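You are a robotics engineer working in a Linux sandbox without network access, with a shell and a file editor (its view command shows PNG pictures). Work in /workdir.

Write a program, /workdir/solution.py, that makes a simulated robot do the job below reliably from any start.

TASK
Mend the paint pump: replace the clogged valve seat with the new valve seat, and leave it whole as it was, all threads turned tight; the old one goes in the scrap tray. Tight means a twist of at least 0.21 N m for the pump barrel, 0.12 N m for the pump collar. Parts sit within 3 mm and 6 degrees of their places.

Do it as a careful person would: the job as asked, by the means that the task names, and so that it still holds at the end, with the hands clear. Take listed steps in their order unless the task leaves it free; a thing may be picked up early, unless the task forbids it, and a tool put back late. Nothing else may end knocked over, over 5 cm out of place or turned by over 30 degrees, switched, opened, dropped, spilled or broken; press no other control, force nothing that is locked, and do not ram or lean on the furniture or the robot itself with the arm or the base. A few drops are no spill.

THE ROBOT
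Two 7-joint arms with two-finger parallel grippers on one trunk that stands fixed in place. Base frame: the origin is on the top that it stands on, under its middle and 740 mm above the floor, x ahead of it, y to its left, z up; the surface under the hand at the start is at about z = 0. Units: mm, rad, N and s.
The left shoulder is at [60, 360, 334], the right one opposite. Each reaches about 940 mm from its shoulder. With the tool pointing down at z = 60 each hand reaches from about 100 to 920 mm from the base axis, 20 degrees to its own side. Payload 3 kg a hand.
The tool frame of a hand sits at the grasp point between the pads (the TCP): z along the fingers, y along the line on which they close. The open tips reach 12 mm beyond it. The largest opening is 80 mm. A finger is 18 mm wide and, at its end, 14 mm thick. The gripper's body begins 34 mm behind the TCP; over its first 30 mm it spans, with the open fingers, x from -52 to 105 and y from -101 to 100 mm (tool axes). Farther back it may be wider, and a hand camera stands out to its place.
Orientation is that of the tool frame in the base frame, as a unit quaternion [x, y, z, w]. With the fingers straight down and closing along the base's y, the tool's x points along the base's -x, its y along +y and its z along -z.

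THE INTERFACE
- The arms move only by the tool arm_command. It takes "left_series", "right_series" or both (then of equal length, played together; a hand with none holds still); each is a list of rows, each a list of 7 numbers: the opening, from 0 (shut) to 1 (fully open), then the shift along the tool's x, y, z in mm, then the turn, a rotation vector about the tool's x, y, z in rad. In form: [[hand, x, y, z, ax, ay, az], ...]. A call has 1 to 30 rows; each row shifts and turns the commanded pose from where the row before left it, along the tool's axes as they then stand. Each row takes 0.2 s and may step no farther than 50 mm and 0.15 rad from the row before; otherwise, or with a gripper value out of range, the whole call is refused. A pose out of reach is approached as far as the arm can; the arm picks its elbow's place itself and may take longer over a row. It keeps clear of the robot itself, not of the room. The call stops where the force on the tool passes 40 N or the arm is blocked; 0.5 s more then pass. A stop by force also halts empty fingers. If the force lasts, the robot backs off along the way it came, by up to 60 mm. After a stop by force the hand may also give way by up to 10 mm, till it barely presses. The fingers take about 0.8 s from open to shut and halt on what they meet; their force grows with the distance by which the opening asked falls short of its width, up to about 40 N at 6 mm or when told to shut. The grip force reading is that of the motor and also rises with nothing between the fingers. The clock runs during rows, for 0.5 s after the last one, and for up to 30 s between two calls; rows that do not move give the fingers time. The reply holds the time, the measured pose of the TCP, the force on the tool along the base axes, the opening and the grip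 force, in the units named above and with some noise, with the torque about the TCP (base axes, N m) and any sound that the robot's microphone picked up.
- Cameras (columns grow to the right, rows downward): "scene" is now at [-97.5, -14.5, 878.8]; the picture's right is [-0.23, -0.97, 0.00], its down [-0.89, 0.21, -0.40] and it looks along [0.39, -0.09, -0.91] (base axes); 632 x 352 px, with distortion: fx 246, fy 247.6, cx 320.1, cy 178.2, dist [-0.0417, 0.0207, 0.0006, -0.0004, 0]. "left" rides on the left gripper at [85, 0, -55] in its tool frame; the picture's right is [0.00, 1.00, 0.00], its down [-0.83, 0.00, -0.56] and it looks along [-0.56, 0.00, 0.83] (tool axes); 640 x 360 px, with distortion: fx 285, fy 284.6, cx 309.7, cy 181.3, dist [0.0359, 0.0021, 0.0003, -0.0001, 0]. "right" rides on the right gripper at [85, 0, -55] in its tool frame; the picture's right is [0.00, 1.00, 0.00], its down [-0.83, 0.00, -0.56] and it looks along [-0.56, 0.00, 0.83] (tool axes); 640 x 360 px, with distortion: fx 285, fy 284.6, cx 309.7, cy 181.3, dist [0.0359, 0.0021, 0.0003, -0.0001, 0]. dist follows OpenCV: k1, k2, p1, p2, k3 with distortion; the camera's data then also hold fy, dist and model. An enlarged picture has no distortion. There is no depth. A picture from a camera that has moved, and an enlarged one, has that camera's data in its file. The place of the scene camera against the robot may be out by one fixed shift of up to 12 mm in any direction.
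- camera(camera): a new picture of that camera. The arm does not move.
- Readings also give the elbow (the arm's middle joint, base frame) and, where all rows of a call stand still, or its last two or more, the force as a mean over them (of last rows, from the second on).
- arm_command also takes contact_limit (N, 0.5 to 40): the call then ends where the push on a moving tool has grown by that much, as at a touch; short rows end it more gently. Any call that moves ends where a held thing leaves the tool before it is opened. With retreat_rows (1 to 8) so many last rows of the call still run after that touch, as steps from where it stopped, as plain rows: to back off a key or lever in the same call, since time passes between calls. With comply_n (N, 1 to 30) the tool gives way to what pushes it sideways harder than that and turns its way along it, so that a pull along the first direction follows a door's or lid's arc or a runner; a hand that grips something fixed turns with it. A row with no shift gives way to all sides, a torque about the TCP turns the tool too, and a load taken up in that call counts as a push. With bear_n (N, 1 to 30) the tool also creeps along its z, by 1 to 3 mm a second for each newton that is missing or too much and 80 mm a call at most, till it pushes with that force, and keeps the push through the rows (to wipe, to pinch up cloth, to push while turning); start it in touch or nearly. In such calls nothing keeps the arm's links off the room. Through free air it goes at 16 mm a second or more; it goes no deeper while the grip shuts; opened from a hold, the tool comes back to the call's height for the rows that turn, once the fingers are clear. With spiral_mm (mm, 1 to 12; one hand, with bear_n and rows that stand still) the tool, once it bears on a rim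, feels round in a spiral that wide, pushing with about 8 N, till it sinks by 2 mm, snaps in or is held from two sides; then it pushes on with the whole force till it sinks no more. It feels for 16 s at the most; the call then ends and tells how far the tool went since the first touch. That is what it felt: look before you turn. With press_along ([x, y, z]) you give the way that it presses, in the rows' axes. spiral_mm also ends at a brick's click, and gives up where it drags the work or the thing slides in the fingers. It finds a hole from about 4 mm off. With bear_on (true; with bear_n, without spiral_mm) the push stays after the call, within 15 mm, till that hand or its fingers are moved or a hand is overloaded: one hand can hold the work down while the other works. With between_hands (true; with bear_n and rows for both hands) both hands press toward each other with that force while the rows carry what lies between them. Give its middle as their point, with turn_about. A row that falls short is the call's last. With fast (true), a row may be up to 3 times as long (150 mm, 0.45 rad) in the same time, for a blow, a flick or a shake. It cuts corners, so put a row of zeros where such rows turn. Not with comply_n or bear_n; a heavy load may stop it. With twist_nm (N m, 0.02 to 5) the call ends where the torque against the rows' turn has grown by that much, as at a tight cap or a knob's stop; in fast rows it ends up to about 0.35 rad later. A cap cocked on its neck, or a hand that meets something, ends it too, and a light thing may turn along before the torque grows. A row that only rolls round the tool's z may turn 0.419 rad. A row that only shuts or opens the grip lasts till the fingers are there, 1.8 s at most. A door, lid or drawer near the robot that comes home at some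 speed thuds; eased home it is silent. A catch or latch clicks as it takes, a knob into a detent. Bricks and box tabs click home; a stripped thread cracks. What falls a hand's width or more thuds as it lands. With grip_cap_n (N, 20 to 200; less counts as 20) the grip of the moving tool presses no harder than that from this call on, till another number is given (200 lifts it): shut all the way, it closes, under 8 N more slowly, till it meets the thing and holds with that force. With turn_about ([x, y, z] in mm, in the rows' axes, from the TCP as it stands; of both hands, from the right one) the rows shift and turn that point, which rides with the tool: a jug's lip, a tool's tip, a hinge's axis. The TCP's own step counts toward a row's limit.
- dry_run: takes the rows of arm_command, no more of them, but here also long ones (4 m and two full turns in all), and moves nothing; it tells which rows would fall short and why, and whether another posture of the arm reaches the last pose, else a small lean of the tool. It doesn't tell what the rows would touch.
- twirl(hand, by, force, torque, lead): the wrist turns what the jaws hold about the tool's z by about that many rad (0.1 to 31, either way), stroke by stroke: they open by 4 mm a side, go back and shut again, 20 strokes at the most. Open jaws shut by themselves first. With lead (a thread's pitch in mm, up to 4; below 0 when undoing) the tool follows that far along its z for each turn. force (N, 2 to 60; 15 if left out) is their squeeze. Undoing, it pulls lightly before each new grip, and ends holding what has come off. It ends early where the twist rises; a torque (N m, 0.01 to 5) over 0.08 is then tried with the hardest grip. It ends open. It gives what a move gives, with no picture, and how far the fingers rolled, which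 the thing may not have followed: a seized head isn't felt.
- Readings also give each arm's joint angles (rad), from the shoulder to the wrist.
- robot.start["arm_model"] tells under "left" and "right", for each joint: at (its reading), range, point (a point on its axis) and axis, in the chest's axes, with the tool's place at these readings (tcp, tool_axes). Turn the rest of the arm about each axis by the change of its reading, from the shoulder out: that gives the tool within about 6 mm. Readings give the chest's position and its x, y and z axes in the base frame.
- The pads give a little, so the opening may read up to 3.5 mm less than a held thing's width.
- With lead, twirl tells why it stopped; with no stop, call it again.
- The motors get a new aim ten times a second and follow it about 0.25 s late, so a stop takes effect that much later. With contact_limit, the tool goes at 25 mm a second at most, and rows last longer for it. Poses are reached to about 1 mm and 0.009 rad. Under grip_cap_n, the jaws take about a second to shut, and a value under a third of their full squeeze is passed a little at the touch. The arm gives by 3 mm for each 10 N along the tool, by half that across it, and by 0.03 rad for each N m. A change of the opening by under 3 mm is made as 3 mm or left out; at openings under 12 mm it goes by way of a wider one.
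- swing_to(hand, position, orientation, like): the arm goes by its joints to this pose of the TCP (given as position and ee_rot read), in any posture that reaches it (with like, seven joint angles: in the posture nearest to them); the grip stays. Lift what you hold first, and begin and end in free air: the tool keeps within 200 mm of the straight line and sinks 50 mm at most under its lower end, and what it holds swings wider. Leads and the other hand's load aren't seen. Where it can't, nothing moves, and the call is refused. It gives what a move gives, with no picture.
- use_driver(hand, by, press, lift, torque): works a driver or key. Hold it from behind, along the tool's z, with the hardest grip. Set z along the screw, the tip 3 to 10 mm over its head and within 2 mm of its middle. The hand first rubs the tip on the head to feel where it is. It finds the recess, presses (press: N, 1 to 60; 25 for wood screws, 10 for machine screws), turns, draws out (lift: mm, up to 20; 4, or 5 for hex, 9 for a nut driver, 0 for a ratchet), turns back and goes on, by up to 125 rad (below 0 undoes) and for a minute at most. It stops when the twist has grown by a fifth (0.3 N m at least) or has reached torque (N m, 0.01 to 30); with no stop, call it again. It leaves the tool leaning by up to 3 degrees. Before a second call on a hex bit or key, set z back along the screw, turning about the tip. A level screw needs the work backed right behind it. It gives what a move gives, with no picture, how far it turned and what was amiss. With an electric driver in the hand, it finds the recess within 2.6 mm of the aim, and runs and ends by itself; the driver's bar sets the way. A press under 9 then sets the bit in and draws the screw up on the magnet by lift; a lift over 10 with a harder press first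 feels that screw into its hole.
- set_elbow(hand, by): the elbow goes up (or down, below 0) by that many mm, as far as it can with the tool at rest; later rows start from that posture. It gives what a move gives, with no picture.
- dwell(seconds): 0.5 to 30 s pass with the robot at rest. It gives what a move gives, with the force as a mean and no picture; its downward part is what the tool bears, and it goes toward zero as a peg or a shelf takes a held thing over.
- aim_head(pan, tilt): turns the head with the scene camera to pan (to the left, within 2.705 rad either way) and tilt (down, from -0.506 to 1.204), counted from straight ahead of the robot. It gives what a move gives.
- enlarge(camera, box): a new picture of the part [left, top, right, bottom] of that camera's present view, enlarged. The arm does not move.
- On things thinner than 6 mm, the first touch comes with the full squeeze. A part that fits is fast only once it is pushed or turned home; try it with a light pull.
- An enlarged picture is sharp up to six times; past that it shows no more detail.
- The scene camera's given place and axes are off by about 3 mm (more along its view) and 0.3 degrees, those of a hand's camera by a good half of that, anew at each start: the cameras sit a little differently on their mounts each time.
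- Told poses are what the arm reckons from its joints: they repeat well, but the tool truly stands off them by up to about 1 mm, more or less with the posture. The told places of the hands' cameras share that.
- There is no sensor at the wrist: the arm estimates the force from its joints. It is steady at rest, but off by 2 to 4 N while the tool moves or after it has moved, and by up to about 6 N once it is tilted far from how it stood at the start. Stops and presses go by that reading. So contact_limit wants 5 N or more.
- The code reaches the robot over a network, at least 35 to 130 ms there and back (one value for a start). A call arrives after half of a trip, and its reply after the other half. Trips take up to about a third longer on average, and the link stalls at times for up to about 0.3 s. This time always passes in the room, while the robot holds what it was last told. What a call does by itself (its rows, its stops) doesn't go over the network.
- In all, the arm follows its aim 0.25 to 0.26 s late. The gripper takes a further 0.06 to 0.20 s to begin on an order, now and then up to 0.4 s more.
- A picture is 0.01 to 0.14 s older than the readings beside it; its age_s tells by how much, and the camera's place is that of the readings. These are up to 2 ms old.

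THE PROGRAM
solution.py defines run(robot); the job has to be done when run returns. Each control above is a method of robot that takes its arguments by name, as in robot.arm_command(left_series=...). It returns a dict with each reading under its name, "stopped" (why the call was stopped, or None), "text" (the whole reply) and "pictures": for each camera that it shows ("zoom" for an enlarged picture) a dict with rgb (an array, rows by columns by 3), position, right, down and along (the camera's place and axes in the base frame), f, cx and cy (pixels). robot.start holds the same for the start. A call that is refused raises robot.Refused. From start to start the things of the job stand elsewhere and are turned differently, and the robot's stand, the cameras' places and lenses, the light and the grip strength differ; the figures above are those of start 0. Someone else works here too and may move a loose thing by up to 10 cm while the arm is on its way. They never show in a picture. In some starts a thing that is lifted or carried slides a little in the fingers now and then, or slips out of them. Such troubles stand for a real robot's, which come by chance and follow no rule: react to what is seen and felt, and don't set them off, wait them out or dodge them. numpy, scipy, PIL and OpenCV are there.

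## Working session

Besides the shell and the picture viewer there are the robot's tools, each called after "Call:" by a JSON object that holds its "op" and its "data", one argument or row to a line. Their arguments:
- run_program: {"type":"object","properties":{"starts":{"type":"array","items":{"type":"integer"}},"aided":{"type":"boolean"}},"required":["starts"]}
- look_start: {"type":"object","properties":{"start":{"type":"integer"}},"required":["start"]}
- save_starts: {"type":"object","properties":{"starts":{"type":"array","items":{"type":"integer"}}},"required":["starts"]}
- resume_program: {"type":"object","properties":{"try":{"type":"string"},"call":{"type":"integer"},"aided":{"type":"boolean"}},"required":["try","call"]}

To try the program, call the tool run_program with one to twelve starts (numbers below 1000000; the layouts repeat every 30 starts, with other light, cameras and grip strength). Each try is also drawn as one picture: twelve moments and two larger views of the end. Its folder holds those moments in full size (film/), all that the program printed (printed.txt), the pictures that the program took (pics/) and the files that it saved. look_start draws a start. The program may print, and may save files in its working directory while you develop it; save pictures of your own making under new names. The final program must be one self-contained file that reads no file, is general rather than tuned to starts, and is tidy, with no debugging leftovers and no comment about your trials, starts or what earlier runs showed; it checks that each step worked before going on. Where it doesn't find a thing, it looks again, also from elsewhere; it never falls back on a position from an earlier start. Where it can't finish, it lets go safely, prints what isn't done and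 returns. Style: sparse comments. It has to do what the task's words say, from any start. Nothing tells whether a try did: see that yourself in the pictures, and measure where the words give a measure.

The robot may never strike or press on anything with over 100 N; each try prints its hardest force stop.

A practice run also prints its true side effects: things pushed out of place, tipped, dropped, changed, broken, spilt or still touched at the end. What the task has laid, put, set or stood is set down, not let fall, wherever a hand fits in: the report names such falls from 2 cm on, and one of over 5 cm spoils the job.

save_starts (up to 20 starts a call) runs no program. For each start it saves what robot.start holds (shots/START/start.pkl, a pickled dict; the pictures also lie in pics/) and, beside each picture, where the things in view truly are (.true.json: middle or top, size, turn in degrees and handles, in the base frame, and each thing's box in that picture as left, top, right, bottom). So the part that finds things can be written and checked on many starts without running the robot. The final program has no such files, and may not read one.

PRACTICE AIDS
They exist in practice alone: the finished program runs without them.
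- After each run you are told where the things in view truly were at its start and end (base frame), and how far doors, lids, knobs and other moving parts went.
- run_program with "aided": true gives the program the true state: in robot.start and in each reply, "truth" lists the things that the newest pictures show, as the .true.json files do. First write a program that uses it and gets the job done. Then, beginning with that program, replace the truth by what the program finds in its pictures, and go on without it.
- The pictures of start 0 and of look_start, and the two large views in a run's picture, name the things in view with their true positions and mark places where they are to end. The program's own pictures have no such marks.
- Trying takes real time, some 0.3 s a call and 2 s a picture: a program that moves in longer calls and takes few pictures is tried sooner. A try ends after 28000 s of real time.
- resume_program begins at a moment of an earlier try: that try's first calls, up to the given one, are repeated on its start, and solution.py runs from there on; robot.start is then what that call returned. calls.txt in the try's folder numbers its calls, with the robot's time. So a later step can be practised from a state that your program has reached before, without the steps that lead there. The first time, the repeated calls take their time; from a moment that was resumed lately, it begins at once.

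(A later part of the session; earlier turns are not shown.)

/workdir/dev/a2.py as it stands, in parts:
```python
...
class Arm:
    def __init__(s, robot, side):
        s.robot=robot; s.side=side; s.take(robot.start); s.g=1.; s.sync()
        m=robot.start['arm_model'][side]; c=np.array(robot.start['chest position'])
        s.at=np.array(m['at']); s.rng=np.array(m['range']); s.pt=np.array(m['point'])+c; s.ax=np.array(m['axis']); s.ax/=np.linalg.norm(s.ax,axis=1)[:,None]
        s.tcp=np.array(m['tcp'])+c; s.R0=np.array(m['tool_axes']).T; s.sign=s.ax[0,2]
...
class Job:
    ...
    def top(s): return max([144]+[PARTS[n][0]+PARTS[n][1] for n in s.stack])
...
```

View /tmp/m1.png

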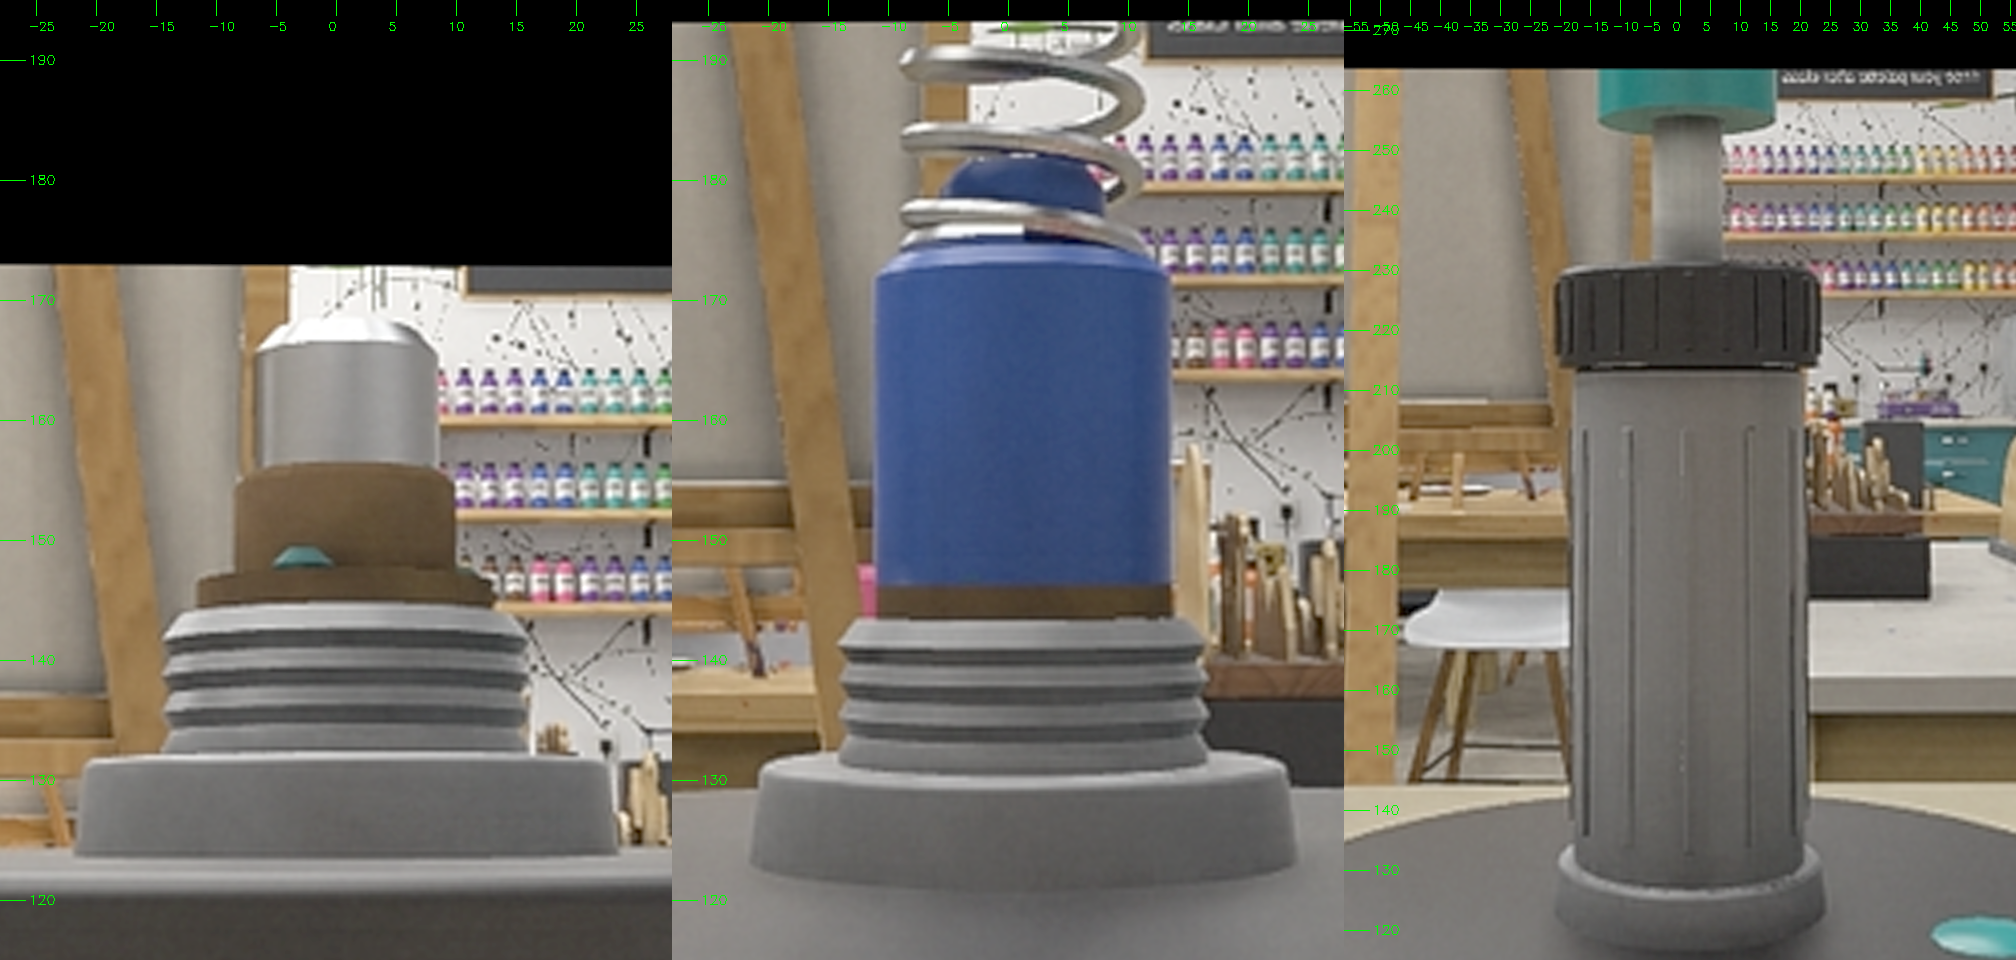

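View /tmp/m2.png

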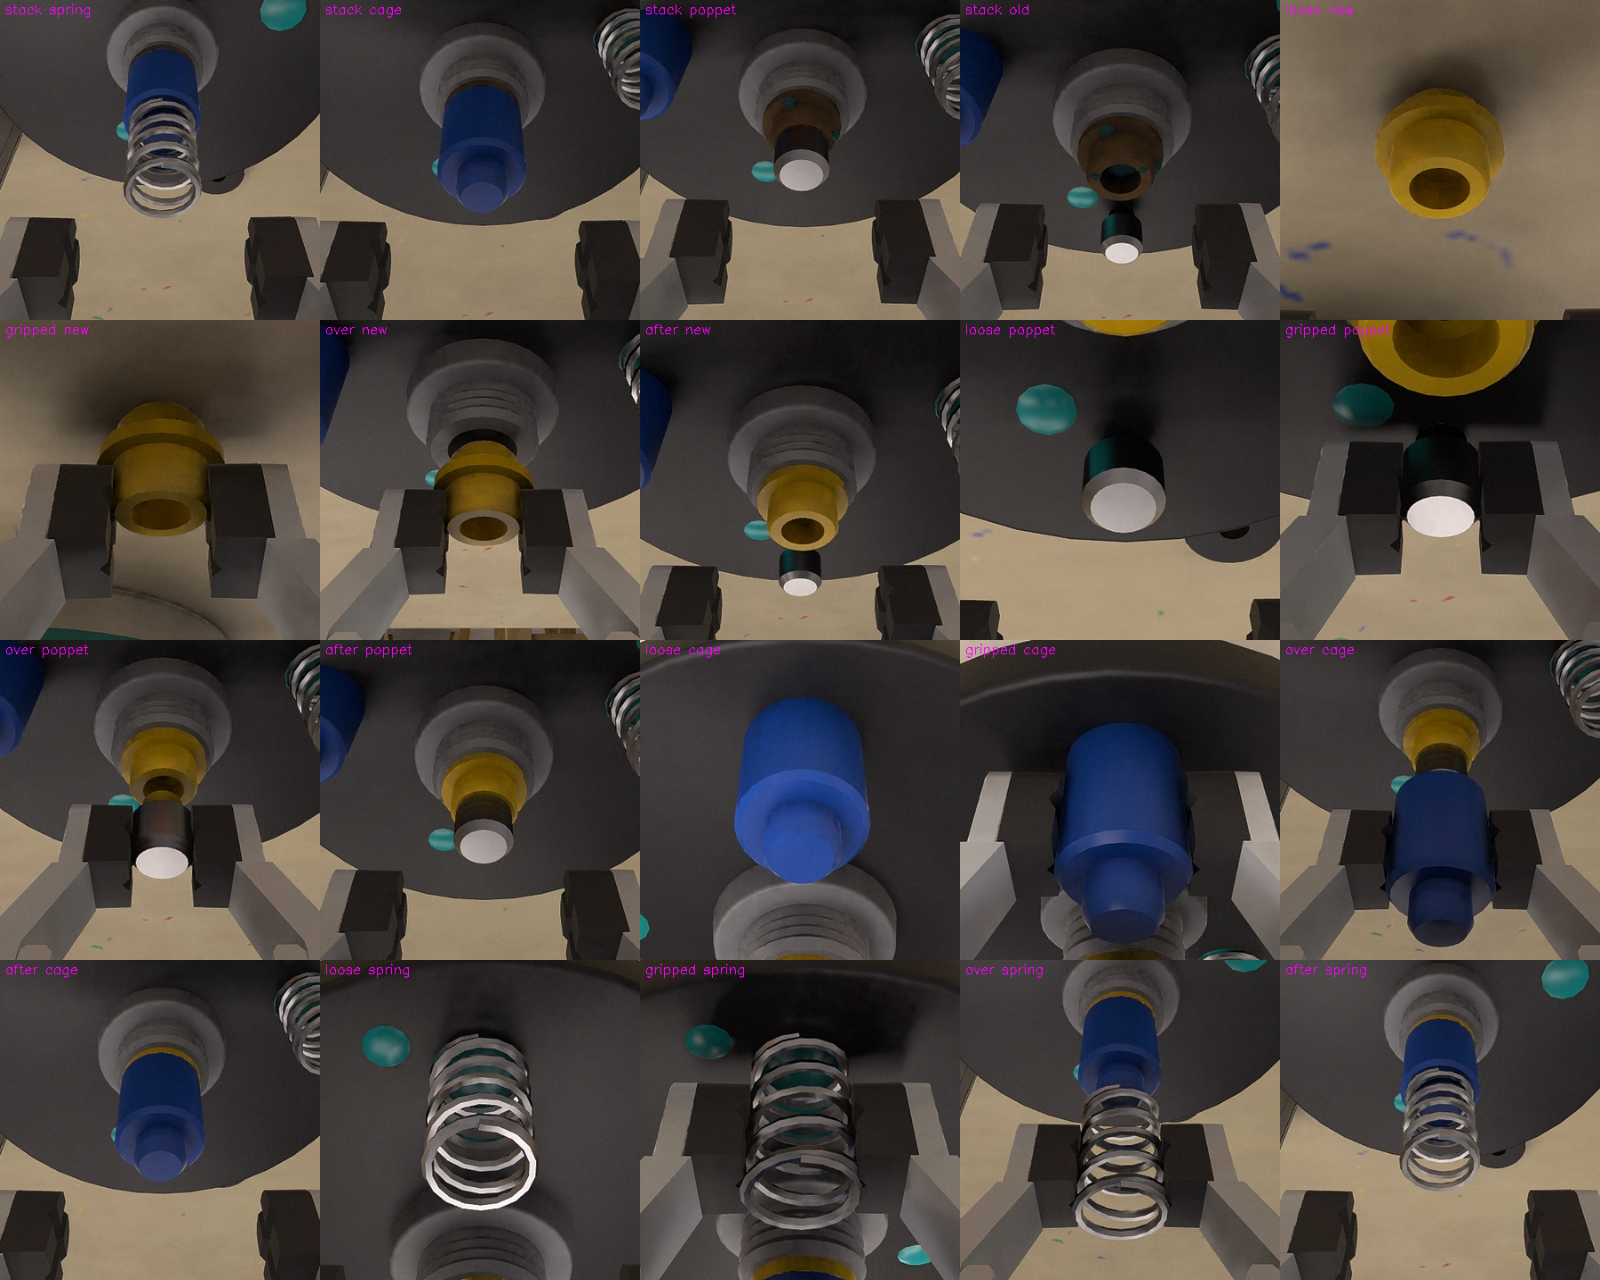

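```bash
cd /workdir; cat > dev/p1_geo.py <<'E'
"""Mend the paint pump: swap the clogged valve seat for the new one.

The barrel comes off with collar, plunger and head still on it. The small parts wait on the
tub's lid while the seat is changed. Lengths are in mm, angles in rad, in the base frame.
"""
import cv2
import numpy as np
from scipy.spatial.transform import Rotation

UP = np.array([0.0, 0.0, 1.0])
LEVEL = np.eye(3)
TAU = 2 * np.pi


class Failed(Exception):
    """The job cannot go on."""


class Dropped(Exception):
    """What the hand held has left the fingers."""


def norm(v):
    return float(np.linalg.norm(v))


def unit(v):
    return np.asarray(v, float) / norm(v)


def wrap(angle):
    return (angle + np.pi) % TAU - np.pi


def bearing(v):
    return float(np.arctan2(v[1], v[0]))


def toward(angle):
    return np.array([np.cos(angle), np.sin(angle), 0.0])


def at_height(p, z):
    return np.array([p[0], p[1], z], float)


def turn(vector):
    angle = norm(vector)
    if angle < 1e-12:
        return LEVEL
    x, y, z = np.asarray(vector) / angle
    k = np.array([[0, -z, y], [z, 0, -x], [-y, x, 0]])
    return LEVEL + np.sin(angle) * k + (1 - np.cos(angle)) * k @ k


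def turn_vector(rotation):
    return Rotation.from_matrix(rotation).as_rotvec()


def lean(axes):
    return float(np.arccos(np.clip(axes[2, 2], -1, 1)))


def tool_down(side, tilt=0.0):
    """Tool axes for a hand that leans toward the bearing `side`, its camera on top."""
    return turn(UP * side) @ np.diag([-1.0, 1.0, -1.0]) @ turn([0, tilt, 0])


E
cat > dev/p2_shape.py <<'E'
class Solid:
    """A turned shape, from closed (radius, height) profiles that run upward on the outside."""
    GRAIN = 4

    def __init__(self, *profiles):
        self.profiles = [np.array(p, float) for p in profiles]
        self.radius, self.height = np.vstack(self.profiles).max(0)
        size = (np.array([self.height, self.radius]) * self.GRAIN + 6).astype(int)
        body = np.zeros(size, np.uint8)
        for p in self.profiles:
            cv2.fillPoly(body, [np.round((p + [0, 0.5]) * self.GRAIN).astype(np.int32)], 1)
        self.body = cv2.erode(body, np.ones((3, 3), np.uint8)) > 0
        rims = []
        for r, z in np.unique(np.vstack(self.profiles), axis=0):
            a = np.linspace(0, TAU, int(min(5 * r, 100 + r)), endpoint=False)
            c, s = np.cos(a), np.sin(a)
            rims.append(np.c_[r * c, r * s, z + 0 * a, -s, c, 0 * a])
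        self.rims = np.vstack(rims)

    def carrying(self, other, height):
        return Solid(*self.profiles, *(p + [0, height] for p in other.profiles))

    def hides(self, points, eye):
        rays = eye - points
        far = np.linalg.norm(rays, axis=1)[:, None]
        steps = 0.6 + np.linspace(0, 1, 44) ** 1.6 * np.minimum(far, np.hypot(2 * self.radius, self.height))
        p = points[:, None] + (rays / far)[:, None] * steps[..., None]
        rows = np.clip((p[..., 2] + 0.5) * self.GRAIN + 0.5, 0, self.body.shape[0] - 1).astype(int)
        cols = np.minimum(np.hypot(p[..., 0], p[..., 1]) * self.GRAIN + 0.5, self.body.shape[1] - 1)
        return self.body[rows, cols.astype(int)].any(1)

    def outline(self, eye):
        """Points and directions of the rims and flanks that show from `eye`, in the shape's axes."""
        lines = [self.rims]
        for p in self.profiles:
            for (r0, z0), (r1, z1) in zip(p, p[1:]):
                if z1 - z0 < 2:
                    continue
                c = (r0 + (r1 - r0) / (z1 - z0) * (eye[2] - z0)) / max(norm(eye[:2]), 1e-6)
                t = np.linspace(0.1, 0.9, int(min(z1 - z0, 40)))[:, None]
                for side in (1, -1) if abs(c) < 1 else ():
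                    out = toward(bearing(eye) + side * np.arccos(c))
                    a, b = out * r0 + UP * z0, out * r1 + UP * z1
                    lines.append(np.c_[a + t * (b - a), np.tile(unit(b - a), (len(t), 1))])
        lines = np.vstack(lines)
        lines = lines[~self.hides(lines[:, :3], eye)]
        return lines[:, :3], lines[:, 3:]


LID, NECK, BOSS = 124.0, 144.0, 132.0
TUB = Solid([(0, 106), (79, 106), (79, 122), (77, 124), (0, 124)],
            [(0, 124), (22.5, 124), (21.8, 131.5), (0, 131.5)],
            [(8.5, 132), (15, 132), (15, 142), (13, 144), (8.5, 144)])
SEAT = Solid([(5.5, 0), (7, 0), (8, 1), (8, 8), (12.3, 8), (12.3, 11), (9.2, 11), (9.2, 19), (8, 20), (5.5, 20)])
POPPET = Solid([(0, 0), (4, 0), (5, 1), (5, 6), (7.5, 6), (7.5, 16), (5.5, 18), (0, 18)])
CAGE = Solid([(0, 23), (9.7, 23), (9.7, 0), (12.3, 0), (12.3, 25.3), (10.5, 27), (6.7, 27), (6.7, 33), (4.7, 35), (0, 35)])
SPRING = Solid([(8.3, 0), (10, 0), (10, 30), (8.3, 30)])
BARREL = Solid([(0, 12), (15.5, 12), (15.5, 0), (19, 0), (19, 82), (0, 82)],
               [(0, 82), (21.7, 82), (21.7, 98), (0, 98)])
HEAD = Solid([(0, 0), (15, 0), (15, 24), (18, 24), (18, 28), (0, 28)])


E
cat > dev/p3_vis.py <<'E'
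class View:
    """An enlarged picture; `mount` corrects the camera's told place and axes, in its own axes."""

    def __init__(self, picture, mount):
        self.rgb = np.asarray(picture['rgb'], np.float32)
        self.f, self.centre = picture['f'], np.array([picture['cx'], picture['cy']])
        self.told = np.array(picture['position'], float)
        u, _, vt = np.linalg.svd(np.array([picture[k] for k in ('right', 'down', 'along')], float).T)
        self.told_axes = u @ vt
        self.size = np.array(self.rgb.shape[1::-1])
        self.soft = cv2.GaussianBlur(np.sqrt(self.rgb + 12), (0, 0), 1.0)
        self.fields = {}
        self.remount(mount)

    def remount(self, mount):
        self.eye = self.told + self.told_axes @ mount[:3]
        self.axes = self.told_axes @ turn(mount[3:])
        return self

    def project(self, points):
        p = (points - self.eye) @ self.axes
        return self.centre + self.f * p[..., :2] / np.maximum(p[..., 2:], 1.0)

    def on_level(self, pixels, z):
        xy = (np.asarray(pixels, float) - self.centre) / self.f
        rays = np.concatenate([xy, np.ones_like(xy[..., :1])], -1) @ self.axes.T
        return self.eye + rays * (z - self.eye[2]) / np.minimum(rays[..., 2:], -1e-3)

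    def scale(self, point):
        return self.f / max((point - self.eye) @ self.axes[:, 2], 1.0)

    def shows(self, pixels, margin=2):
        return ((pixels > margin) & (pixels < self.size - 1 - margin)).all(-1)

    def colours(self, points):
        return pick(self.rgb, self.project(points))

    def field(self, blur):
        """Direction of the edges as a doubled angle, of length near 1 on a clear edge."""
        blur = max(1.0, 2 ** (round(2 * np.log2(blur)) / 2))
        if blur not in self.fields:
            image = cv2.GaussianBlur(self.soft, (0, 0), 0.6 * blur)
            gx, gy = cv2.Sobel(image, -1, 1, 0), cv2.Sobel(image, -1, 0, 1)
            xx, yy, xy = (gx * gx).sum(2), (gy * gy).sum(2), (gx * gy).sum(2)
            floor = 6 * np.median(xx + yy) + 0.6 / blur ** 2
            self.fields[blur] = np.dstack([xx - yy, 2 * xy]) / (xx + yy + floor)[..., None]
        return self.fields[blur]

    def trace(self, solid, foot, axes, skip=None):
        """The visible outline: points in the shape's axes, their pixels and the normals there."""
        local, along = solid.outline((self.eye - foot) @ axes)
        points = local @ axes.T + foot
        pixels = self.project(points)
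        d = self.project(points + 0.05 * along @ axes.T) - pixels
        normals = d[:, ::-1] * [1, -1] / (np.linalg.norm(d, axis=1)[:, None] + 1e-9)
        keep = self.shows(pixels) & ((points - self.eye) @ self.axes[:, 2] > 5)
        if skip:
            keep &= ~skip(points)
        return local[keep], pixels[keep], normals[keep]

    def match(self, solid, foot, axes, shifts=np.zeros((1, 3)), slack=0.0, skip=None):
        """How well the outline lies on edges (at most 1), for each shift of the shape."""
        local, pixels, n = self.trace(solid, foot, axes, skip)
        if len(local) < 20:
            return np.zeros(len(shifts))
        every = 1 + len(local) * len(shifts) // 250000
        points, n = (local @ axes.T + foot)[::every], n[::every]
        field = self.field(max(1.0, slack * self.scale(points.mean(0))))
        found = pick(field, self.project(points + shifts[:, None]))
        return (found * np.c_[n[:, 0] ** 2 - n[:, 1] ** 2, 2 * n[:, 0] * n[:, 1]]).sum(2).mean(1)

    def edges(self, pixels, normals, reach):
        """Offset of the nearest clear edge along each normal, and how far it can be trusted."""
        t = np.arange(-np.ceil(reach) - 2, np.ceil(reach) + 2.1, 0.5)
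        along = normals[:, ::-1] * [1, -1]
        line = pixels[:, None] + normals[:, None] * t[:, None]
        line = sum(pick(self.soft, line + k * along[:, None]) for k in (-1.5, 0, 1.5)) / 3
        rise = np.linalg.norm(line[:, 4:] - line[:, :-4], axis=2)
        t = t[2:-2]
        peak = (rise[:, 1:-1] >= rise[:, :-2]) & (rise[:, 1:-1] > rise[:, 2:])
        merit = peak * np.sqrt(rise[:, 1:-1]) * np.exp(-(t[1:-1] / reach) ** 2)
        i, k = np.arange(len(pixels)), merit.argmax(1) + 1
        a, b, c = rise[i, k - 1], rise[i, k], rise[i, k + 1]
        offset = t[k] + 0.25 * np.clip((c - a) / np.maximum(2 * b - a - c, 1e-6), -1, 1)
        return offset, peak.any(1) * b ** 2 / (b ** 2 + 0.5 ** 2)


def pick(image, pixels):
    flat = pixels.reshape(-1, 2).astype(np.float32)
    padded = np.pad(flat, ((0, -len(flat) % 256), (0, 0))).reshape(-1, 256, 2)
    values = cv2.remap(image, padded, None, cv2.INTER_LINEAR)
    return values.reshape(-1, *image.shape[2:])[:len(flat)].reshape(pixels.shape[:-1] + image.shape[2:])


def fit(scene, spread, reaches=(1.2, 0.8, 0.5, 0.35, 0.35), skip=None):
    """Find the x, near 0 within `spread`, that lays the outlines of scene(x) on the edges.

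    scene(x) yields (view, solid, foot, axes).
    """
    spread = np.array(spread, float)
    x = np.zeros(len(spread))
    for reach in reaches:
        traces, gaps, trust = [], [], []
        for view, solid, foot, axes in scene(x):
            local, pixels, normals = view.trace(solid, foot, axes, skip)
            traces.append((local, pixels, normals))
            if len(local):
                span = np.clip(reach * view.scale(foot + axes @ local.mean(0)), 1.5, 14)
                offset, weight = view.edges(pixels, normals, span)
                gaps.append(offset)
                trust.append(np.c_[weight, np.full(len(local), 0.35 * span)])
        if not gaps:
            break
        gaps, (weight, width) = np.concatenate(gaps), np.vstack(trust).T
        slope = np.array([np.concatenate([
            ((view.project(local @ axes.T + foot) - pixels) * normals).sum(1)
            for (view, _, foot, axes), (local, pixels, normals) in zip(scene(x + d), traces)])
            for d in np.diag(spread) * 0.01]).T * 100
        step = np.zeros(len(x))
        for k in range(6):
            w = 0.3 * weight / width ** 2 / (1 + ((gaps - slope @ step) / (width * (1 + (k < 2)))) ** 2) ** 2
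            step = np.linalg.solve(slope.T * w @ slope + np.eye(len(x)), slope.T * w @ gaps - x / spread)
        x = x + step * spread
    return x


def disc(radius, step):
    r = np.arange(-int(radius / step), int(radius / step) + 1) * step
    grid = np.stack(np.meshgrid(r, r, [0.0]), -1).reshape(-1, 3)
    return grid[np.linalg.norm(grid, axis=1) <= radius]


def place(view, solid, foot, radius, axes=LEVEL):
    """Best level shift of a shape within `radius`: its foot and how well it matches there."""
    while radius > 0.8:
        step = max(0.35, radius / 14)
        shifts = disc(radius, step)
        foot = foot + shifts[view.match(solid, foot, axes, shifts, slack=0.6 * step).argmax()]
        radius = 2 * step
    x = fit(lambda x: [(view, solid, foot + [*x, 0], axes)], [1, 1], (0.7, 0.45, 0.35))
    foot = foot + [*x, 0]
    return foot, view.match(solid, foot, axes)[0]


E
cat > dev/vt.py <<'E'
import pickle,glob,json,sys,time
exec(''.join(open(f'/workdir/dev/{n}.py').read() for n in ('p1_geo','p2_shape','p3_vis')))
np.set_printoptions(precision=2,suppress=True,linewidth=200)
Z6=np.zeros(6)
def loadpic(f):
    c=json.load(open(f[:-3]+'json')); c['rgb']=cv2.imread(f)[...,::-1]; return c
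def draw(view,items,gamma=.7,s=1,text=''):
    im=np.ascontiguousarray((255*(view.rgb/255)**gamma).astype('u1')[...,::-1]); im=cv2.resize(im,None,fx=s,fy=s,interpolation=cv2.INTER_CUBIC)
    for so,foot,axes in items:
        for u,v in view.trace(so,foot,axes)[1]: cv2.circle(im,(int((u+.5)*s),int((v+.5)*s)),0 if s<2 else 1,(0,0,255),-1)
    cv2.putText(im,text,(5,15),0,.5,(255,0,255)); return im
def mont(ims,cols,f='/tmp/m1.png',size=None):
    size=size or ims[0].shape[1::-1]; ims=[cv2.resize(i,size,interpolation=cv2.INTER_AREA) for i in ims]
    while len(ims)%cols: ims.append(ims[0]*0)
    cv2.imwrite(f,np.vstack([np.hstack(ims[i:i+cols]) for i in range(0,len(ims),cols)]))
E
cat > /tmp/t1.py <<'E'
exec(open('/workdir/dev/vt.py').read())
S={s['tag']:s for s in pickle.load(open('runs/018_start38/shots.pkl','rb'))}
ims=[]
for tag,so,z in (('loose new',SEAT,0),('after new',TUB.carrying(SEAT,136),0),('loose poppet',POPPET,124),('loose cage',CAGE,124),('stack spring',TUB.carrying(SEAT,136).carrying(CAGE,147).carrying(SPRING,174),0),('stack collar',TUB.carrying(BARREL,132),0)):
    s=S[tag]; v=View(s['pic'],Z6); t=time.time(); f,sc=place(v,so,at_height(s['P'],z),8); print(tag,f,s['P'],sc,time.time()-t)
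    ims.append(draw(v,[(so,f,LEVEL)],s=2)[:,300:980])
mont(ims,3)
E
python /tmp/t1.py
```

```text
loose new [271.71 -31.89   0.  ] [272. -28.  10.] 0.48189127680518523 0.08208084106445312
after new [350.97  92.42   0.  ] [350. 100. 136.] 0.32340673406721765 0.07574701309204102
loose poppet [350.47 148.73 124.  ] [350. 152. 131.] 0.7624326473031566 0.0691366195678711
loose cage [400.95  81.58 124.  ] [398.86  82.21 139.5 ] 0.4968916356535692 0.06668877601623535
stack spring [350.   98.9   0. ] [350. 100. 189.] 0.539370561766629 0.062052011489868164
stack collar [349.77  99.45   0.  ] [350.  100.  225.2] 0.5242285566852887 0.06029248237609863
```

View /tmp/m1.png

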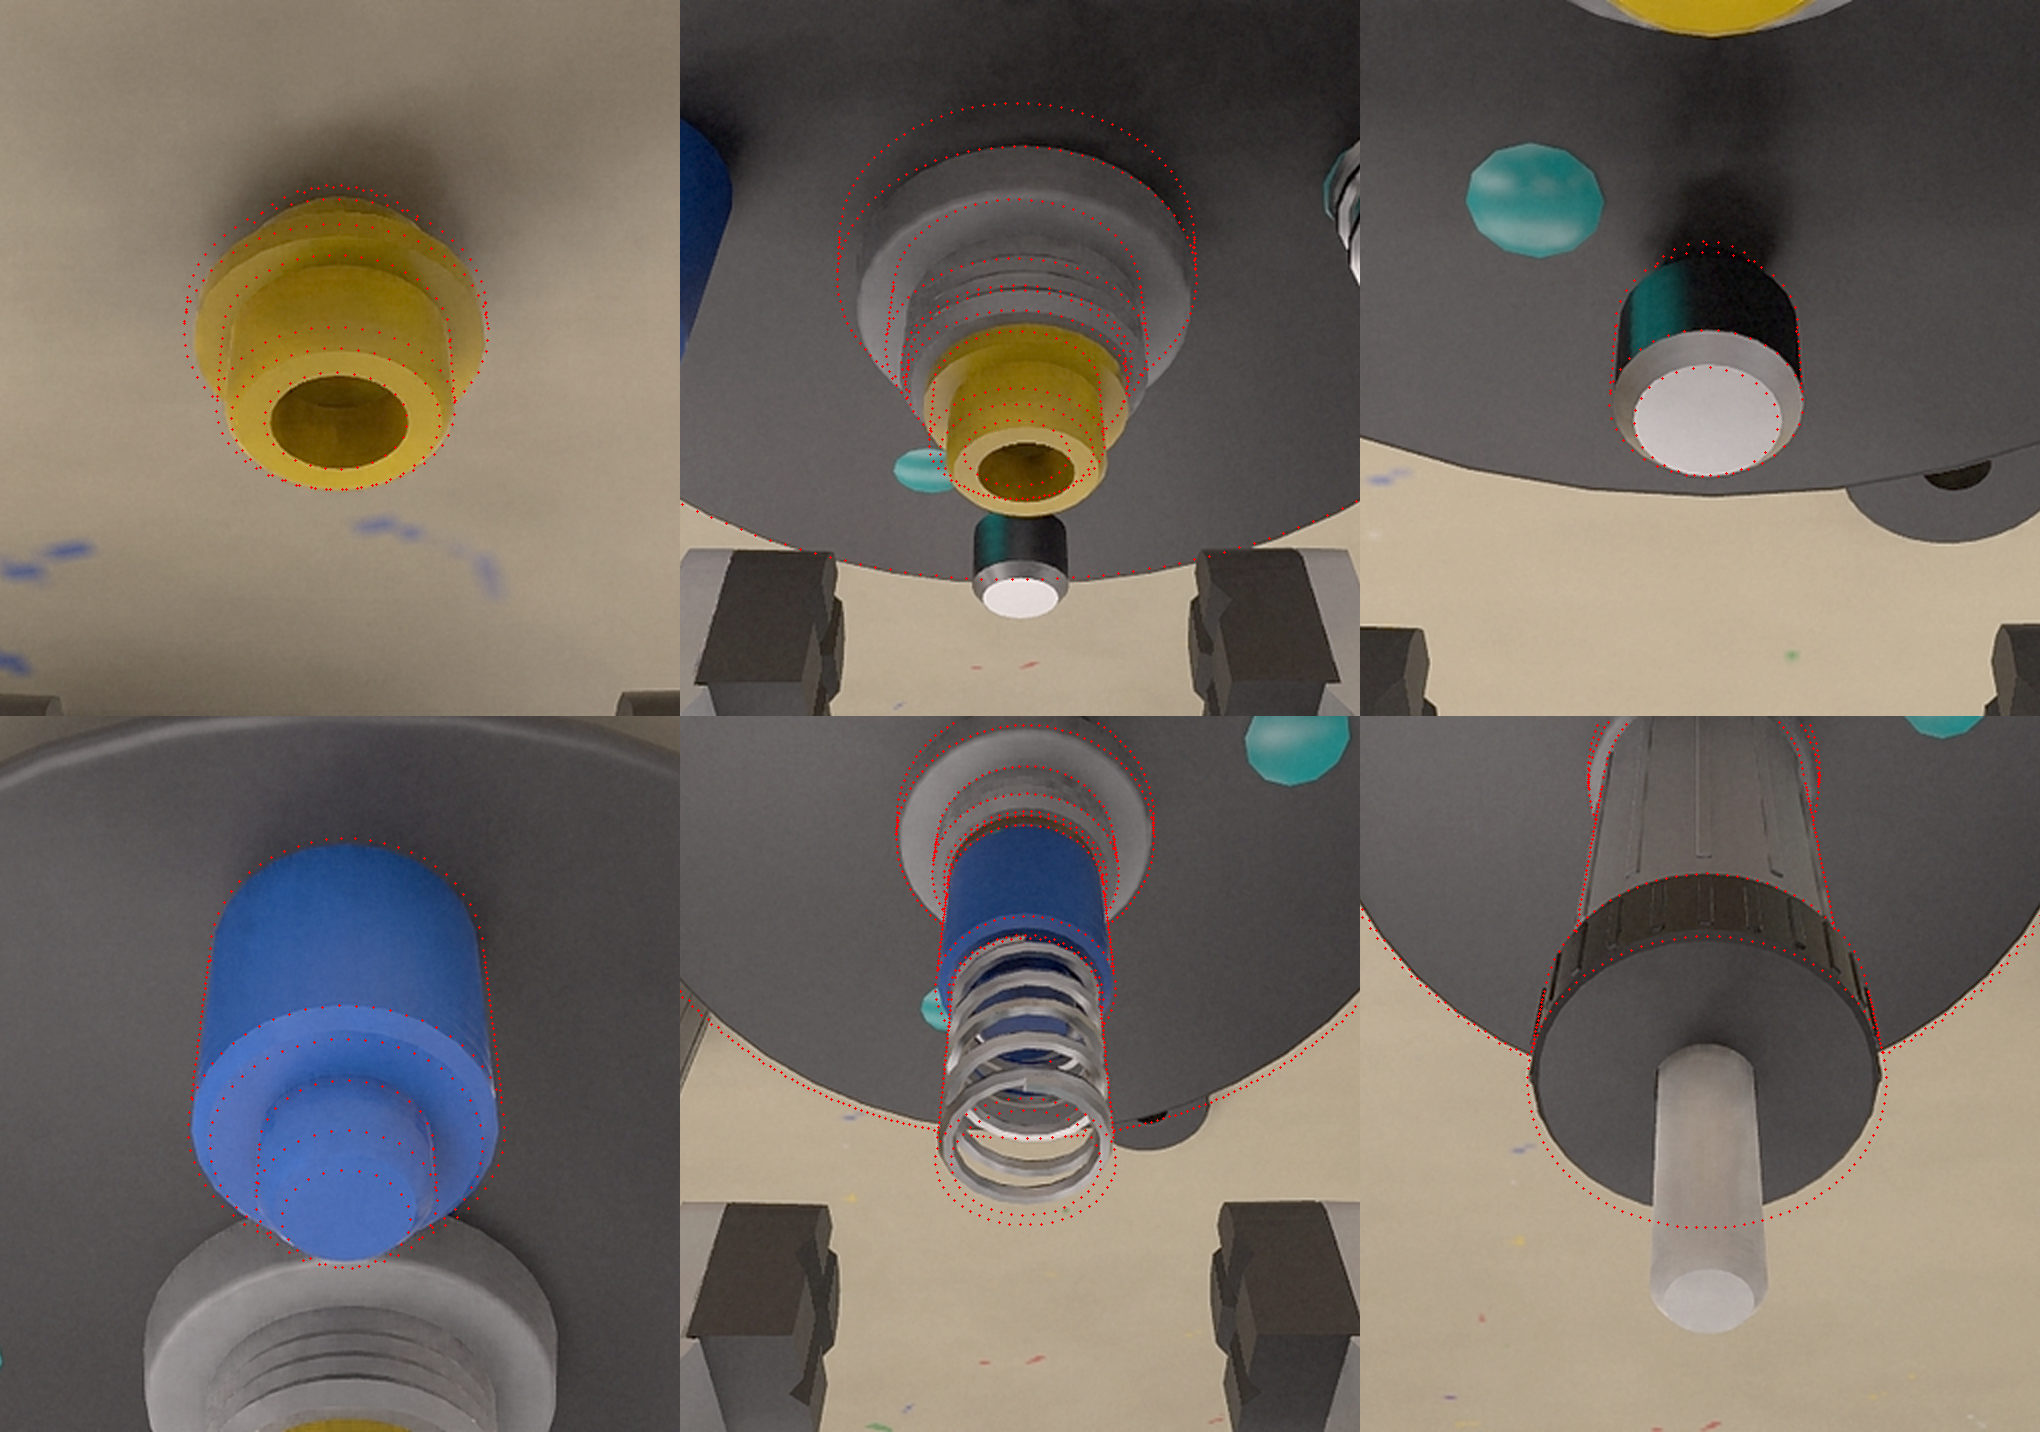

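```bash
cd /workdir && ls && ls dev runs | head -120
```

```text
dev
pics
runs
shots
solution.py
start0
dev:
a1.py
a1base.py
a2.py
e1.py
e10.py
e11.py
e2.py
e3.py
e4.py
e5.py
e6.py
e7.py
e8.py
e9.py
fake.py
kin.py
last.sh
lib0.py
mont.py
p1_geo.py
p2_shape.py
p3_vis.py
vt.py

runs:
002_start1
003_start0
004_start0
005_start0
006_start0
007_start0
008_start0
009_start0
010_start0
011_start0
012_start0
013_start0
013_start5
013_start7
013_start8
014_start0
015_start0
016_start0
017_start0
018_start11
018_start15
018_start19
018_start30
018_start35
018_start37
018_start38
018_start60
018_start65
018_start67
018_start68
018_start9
```

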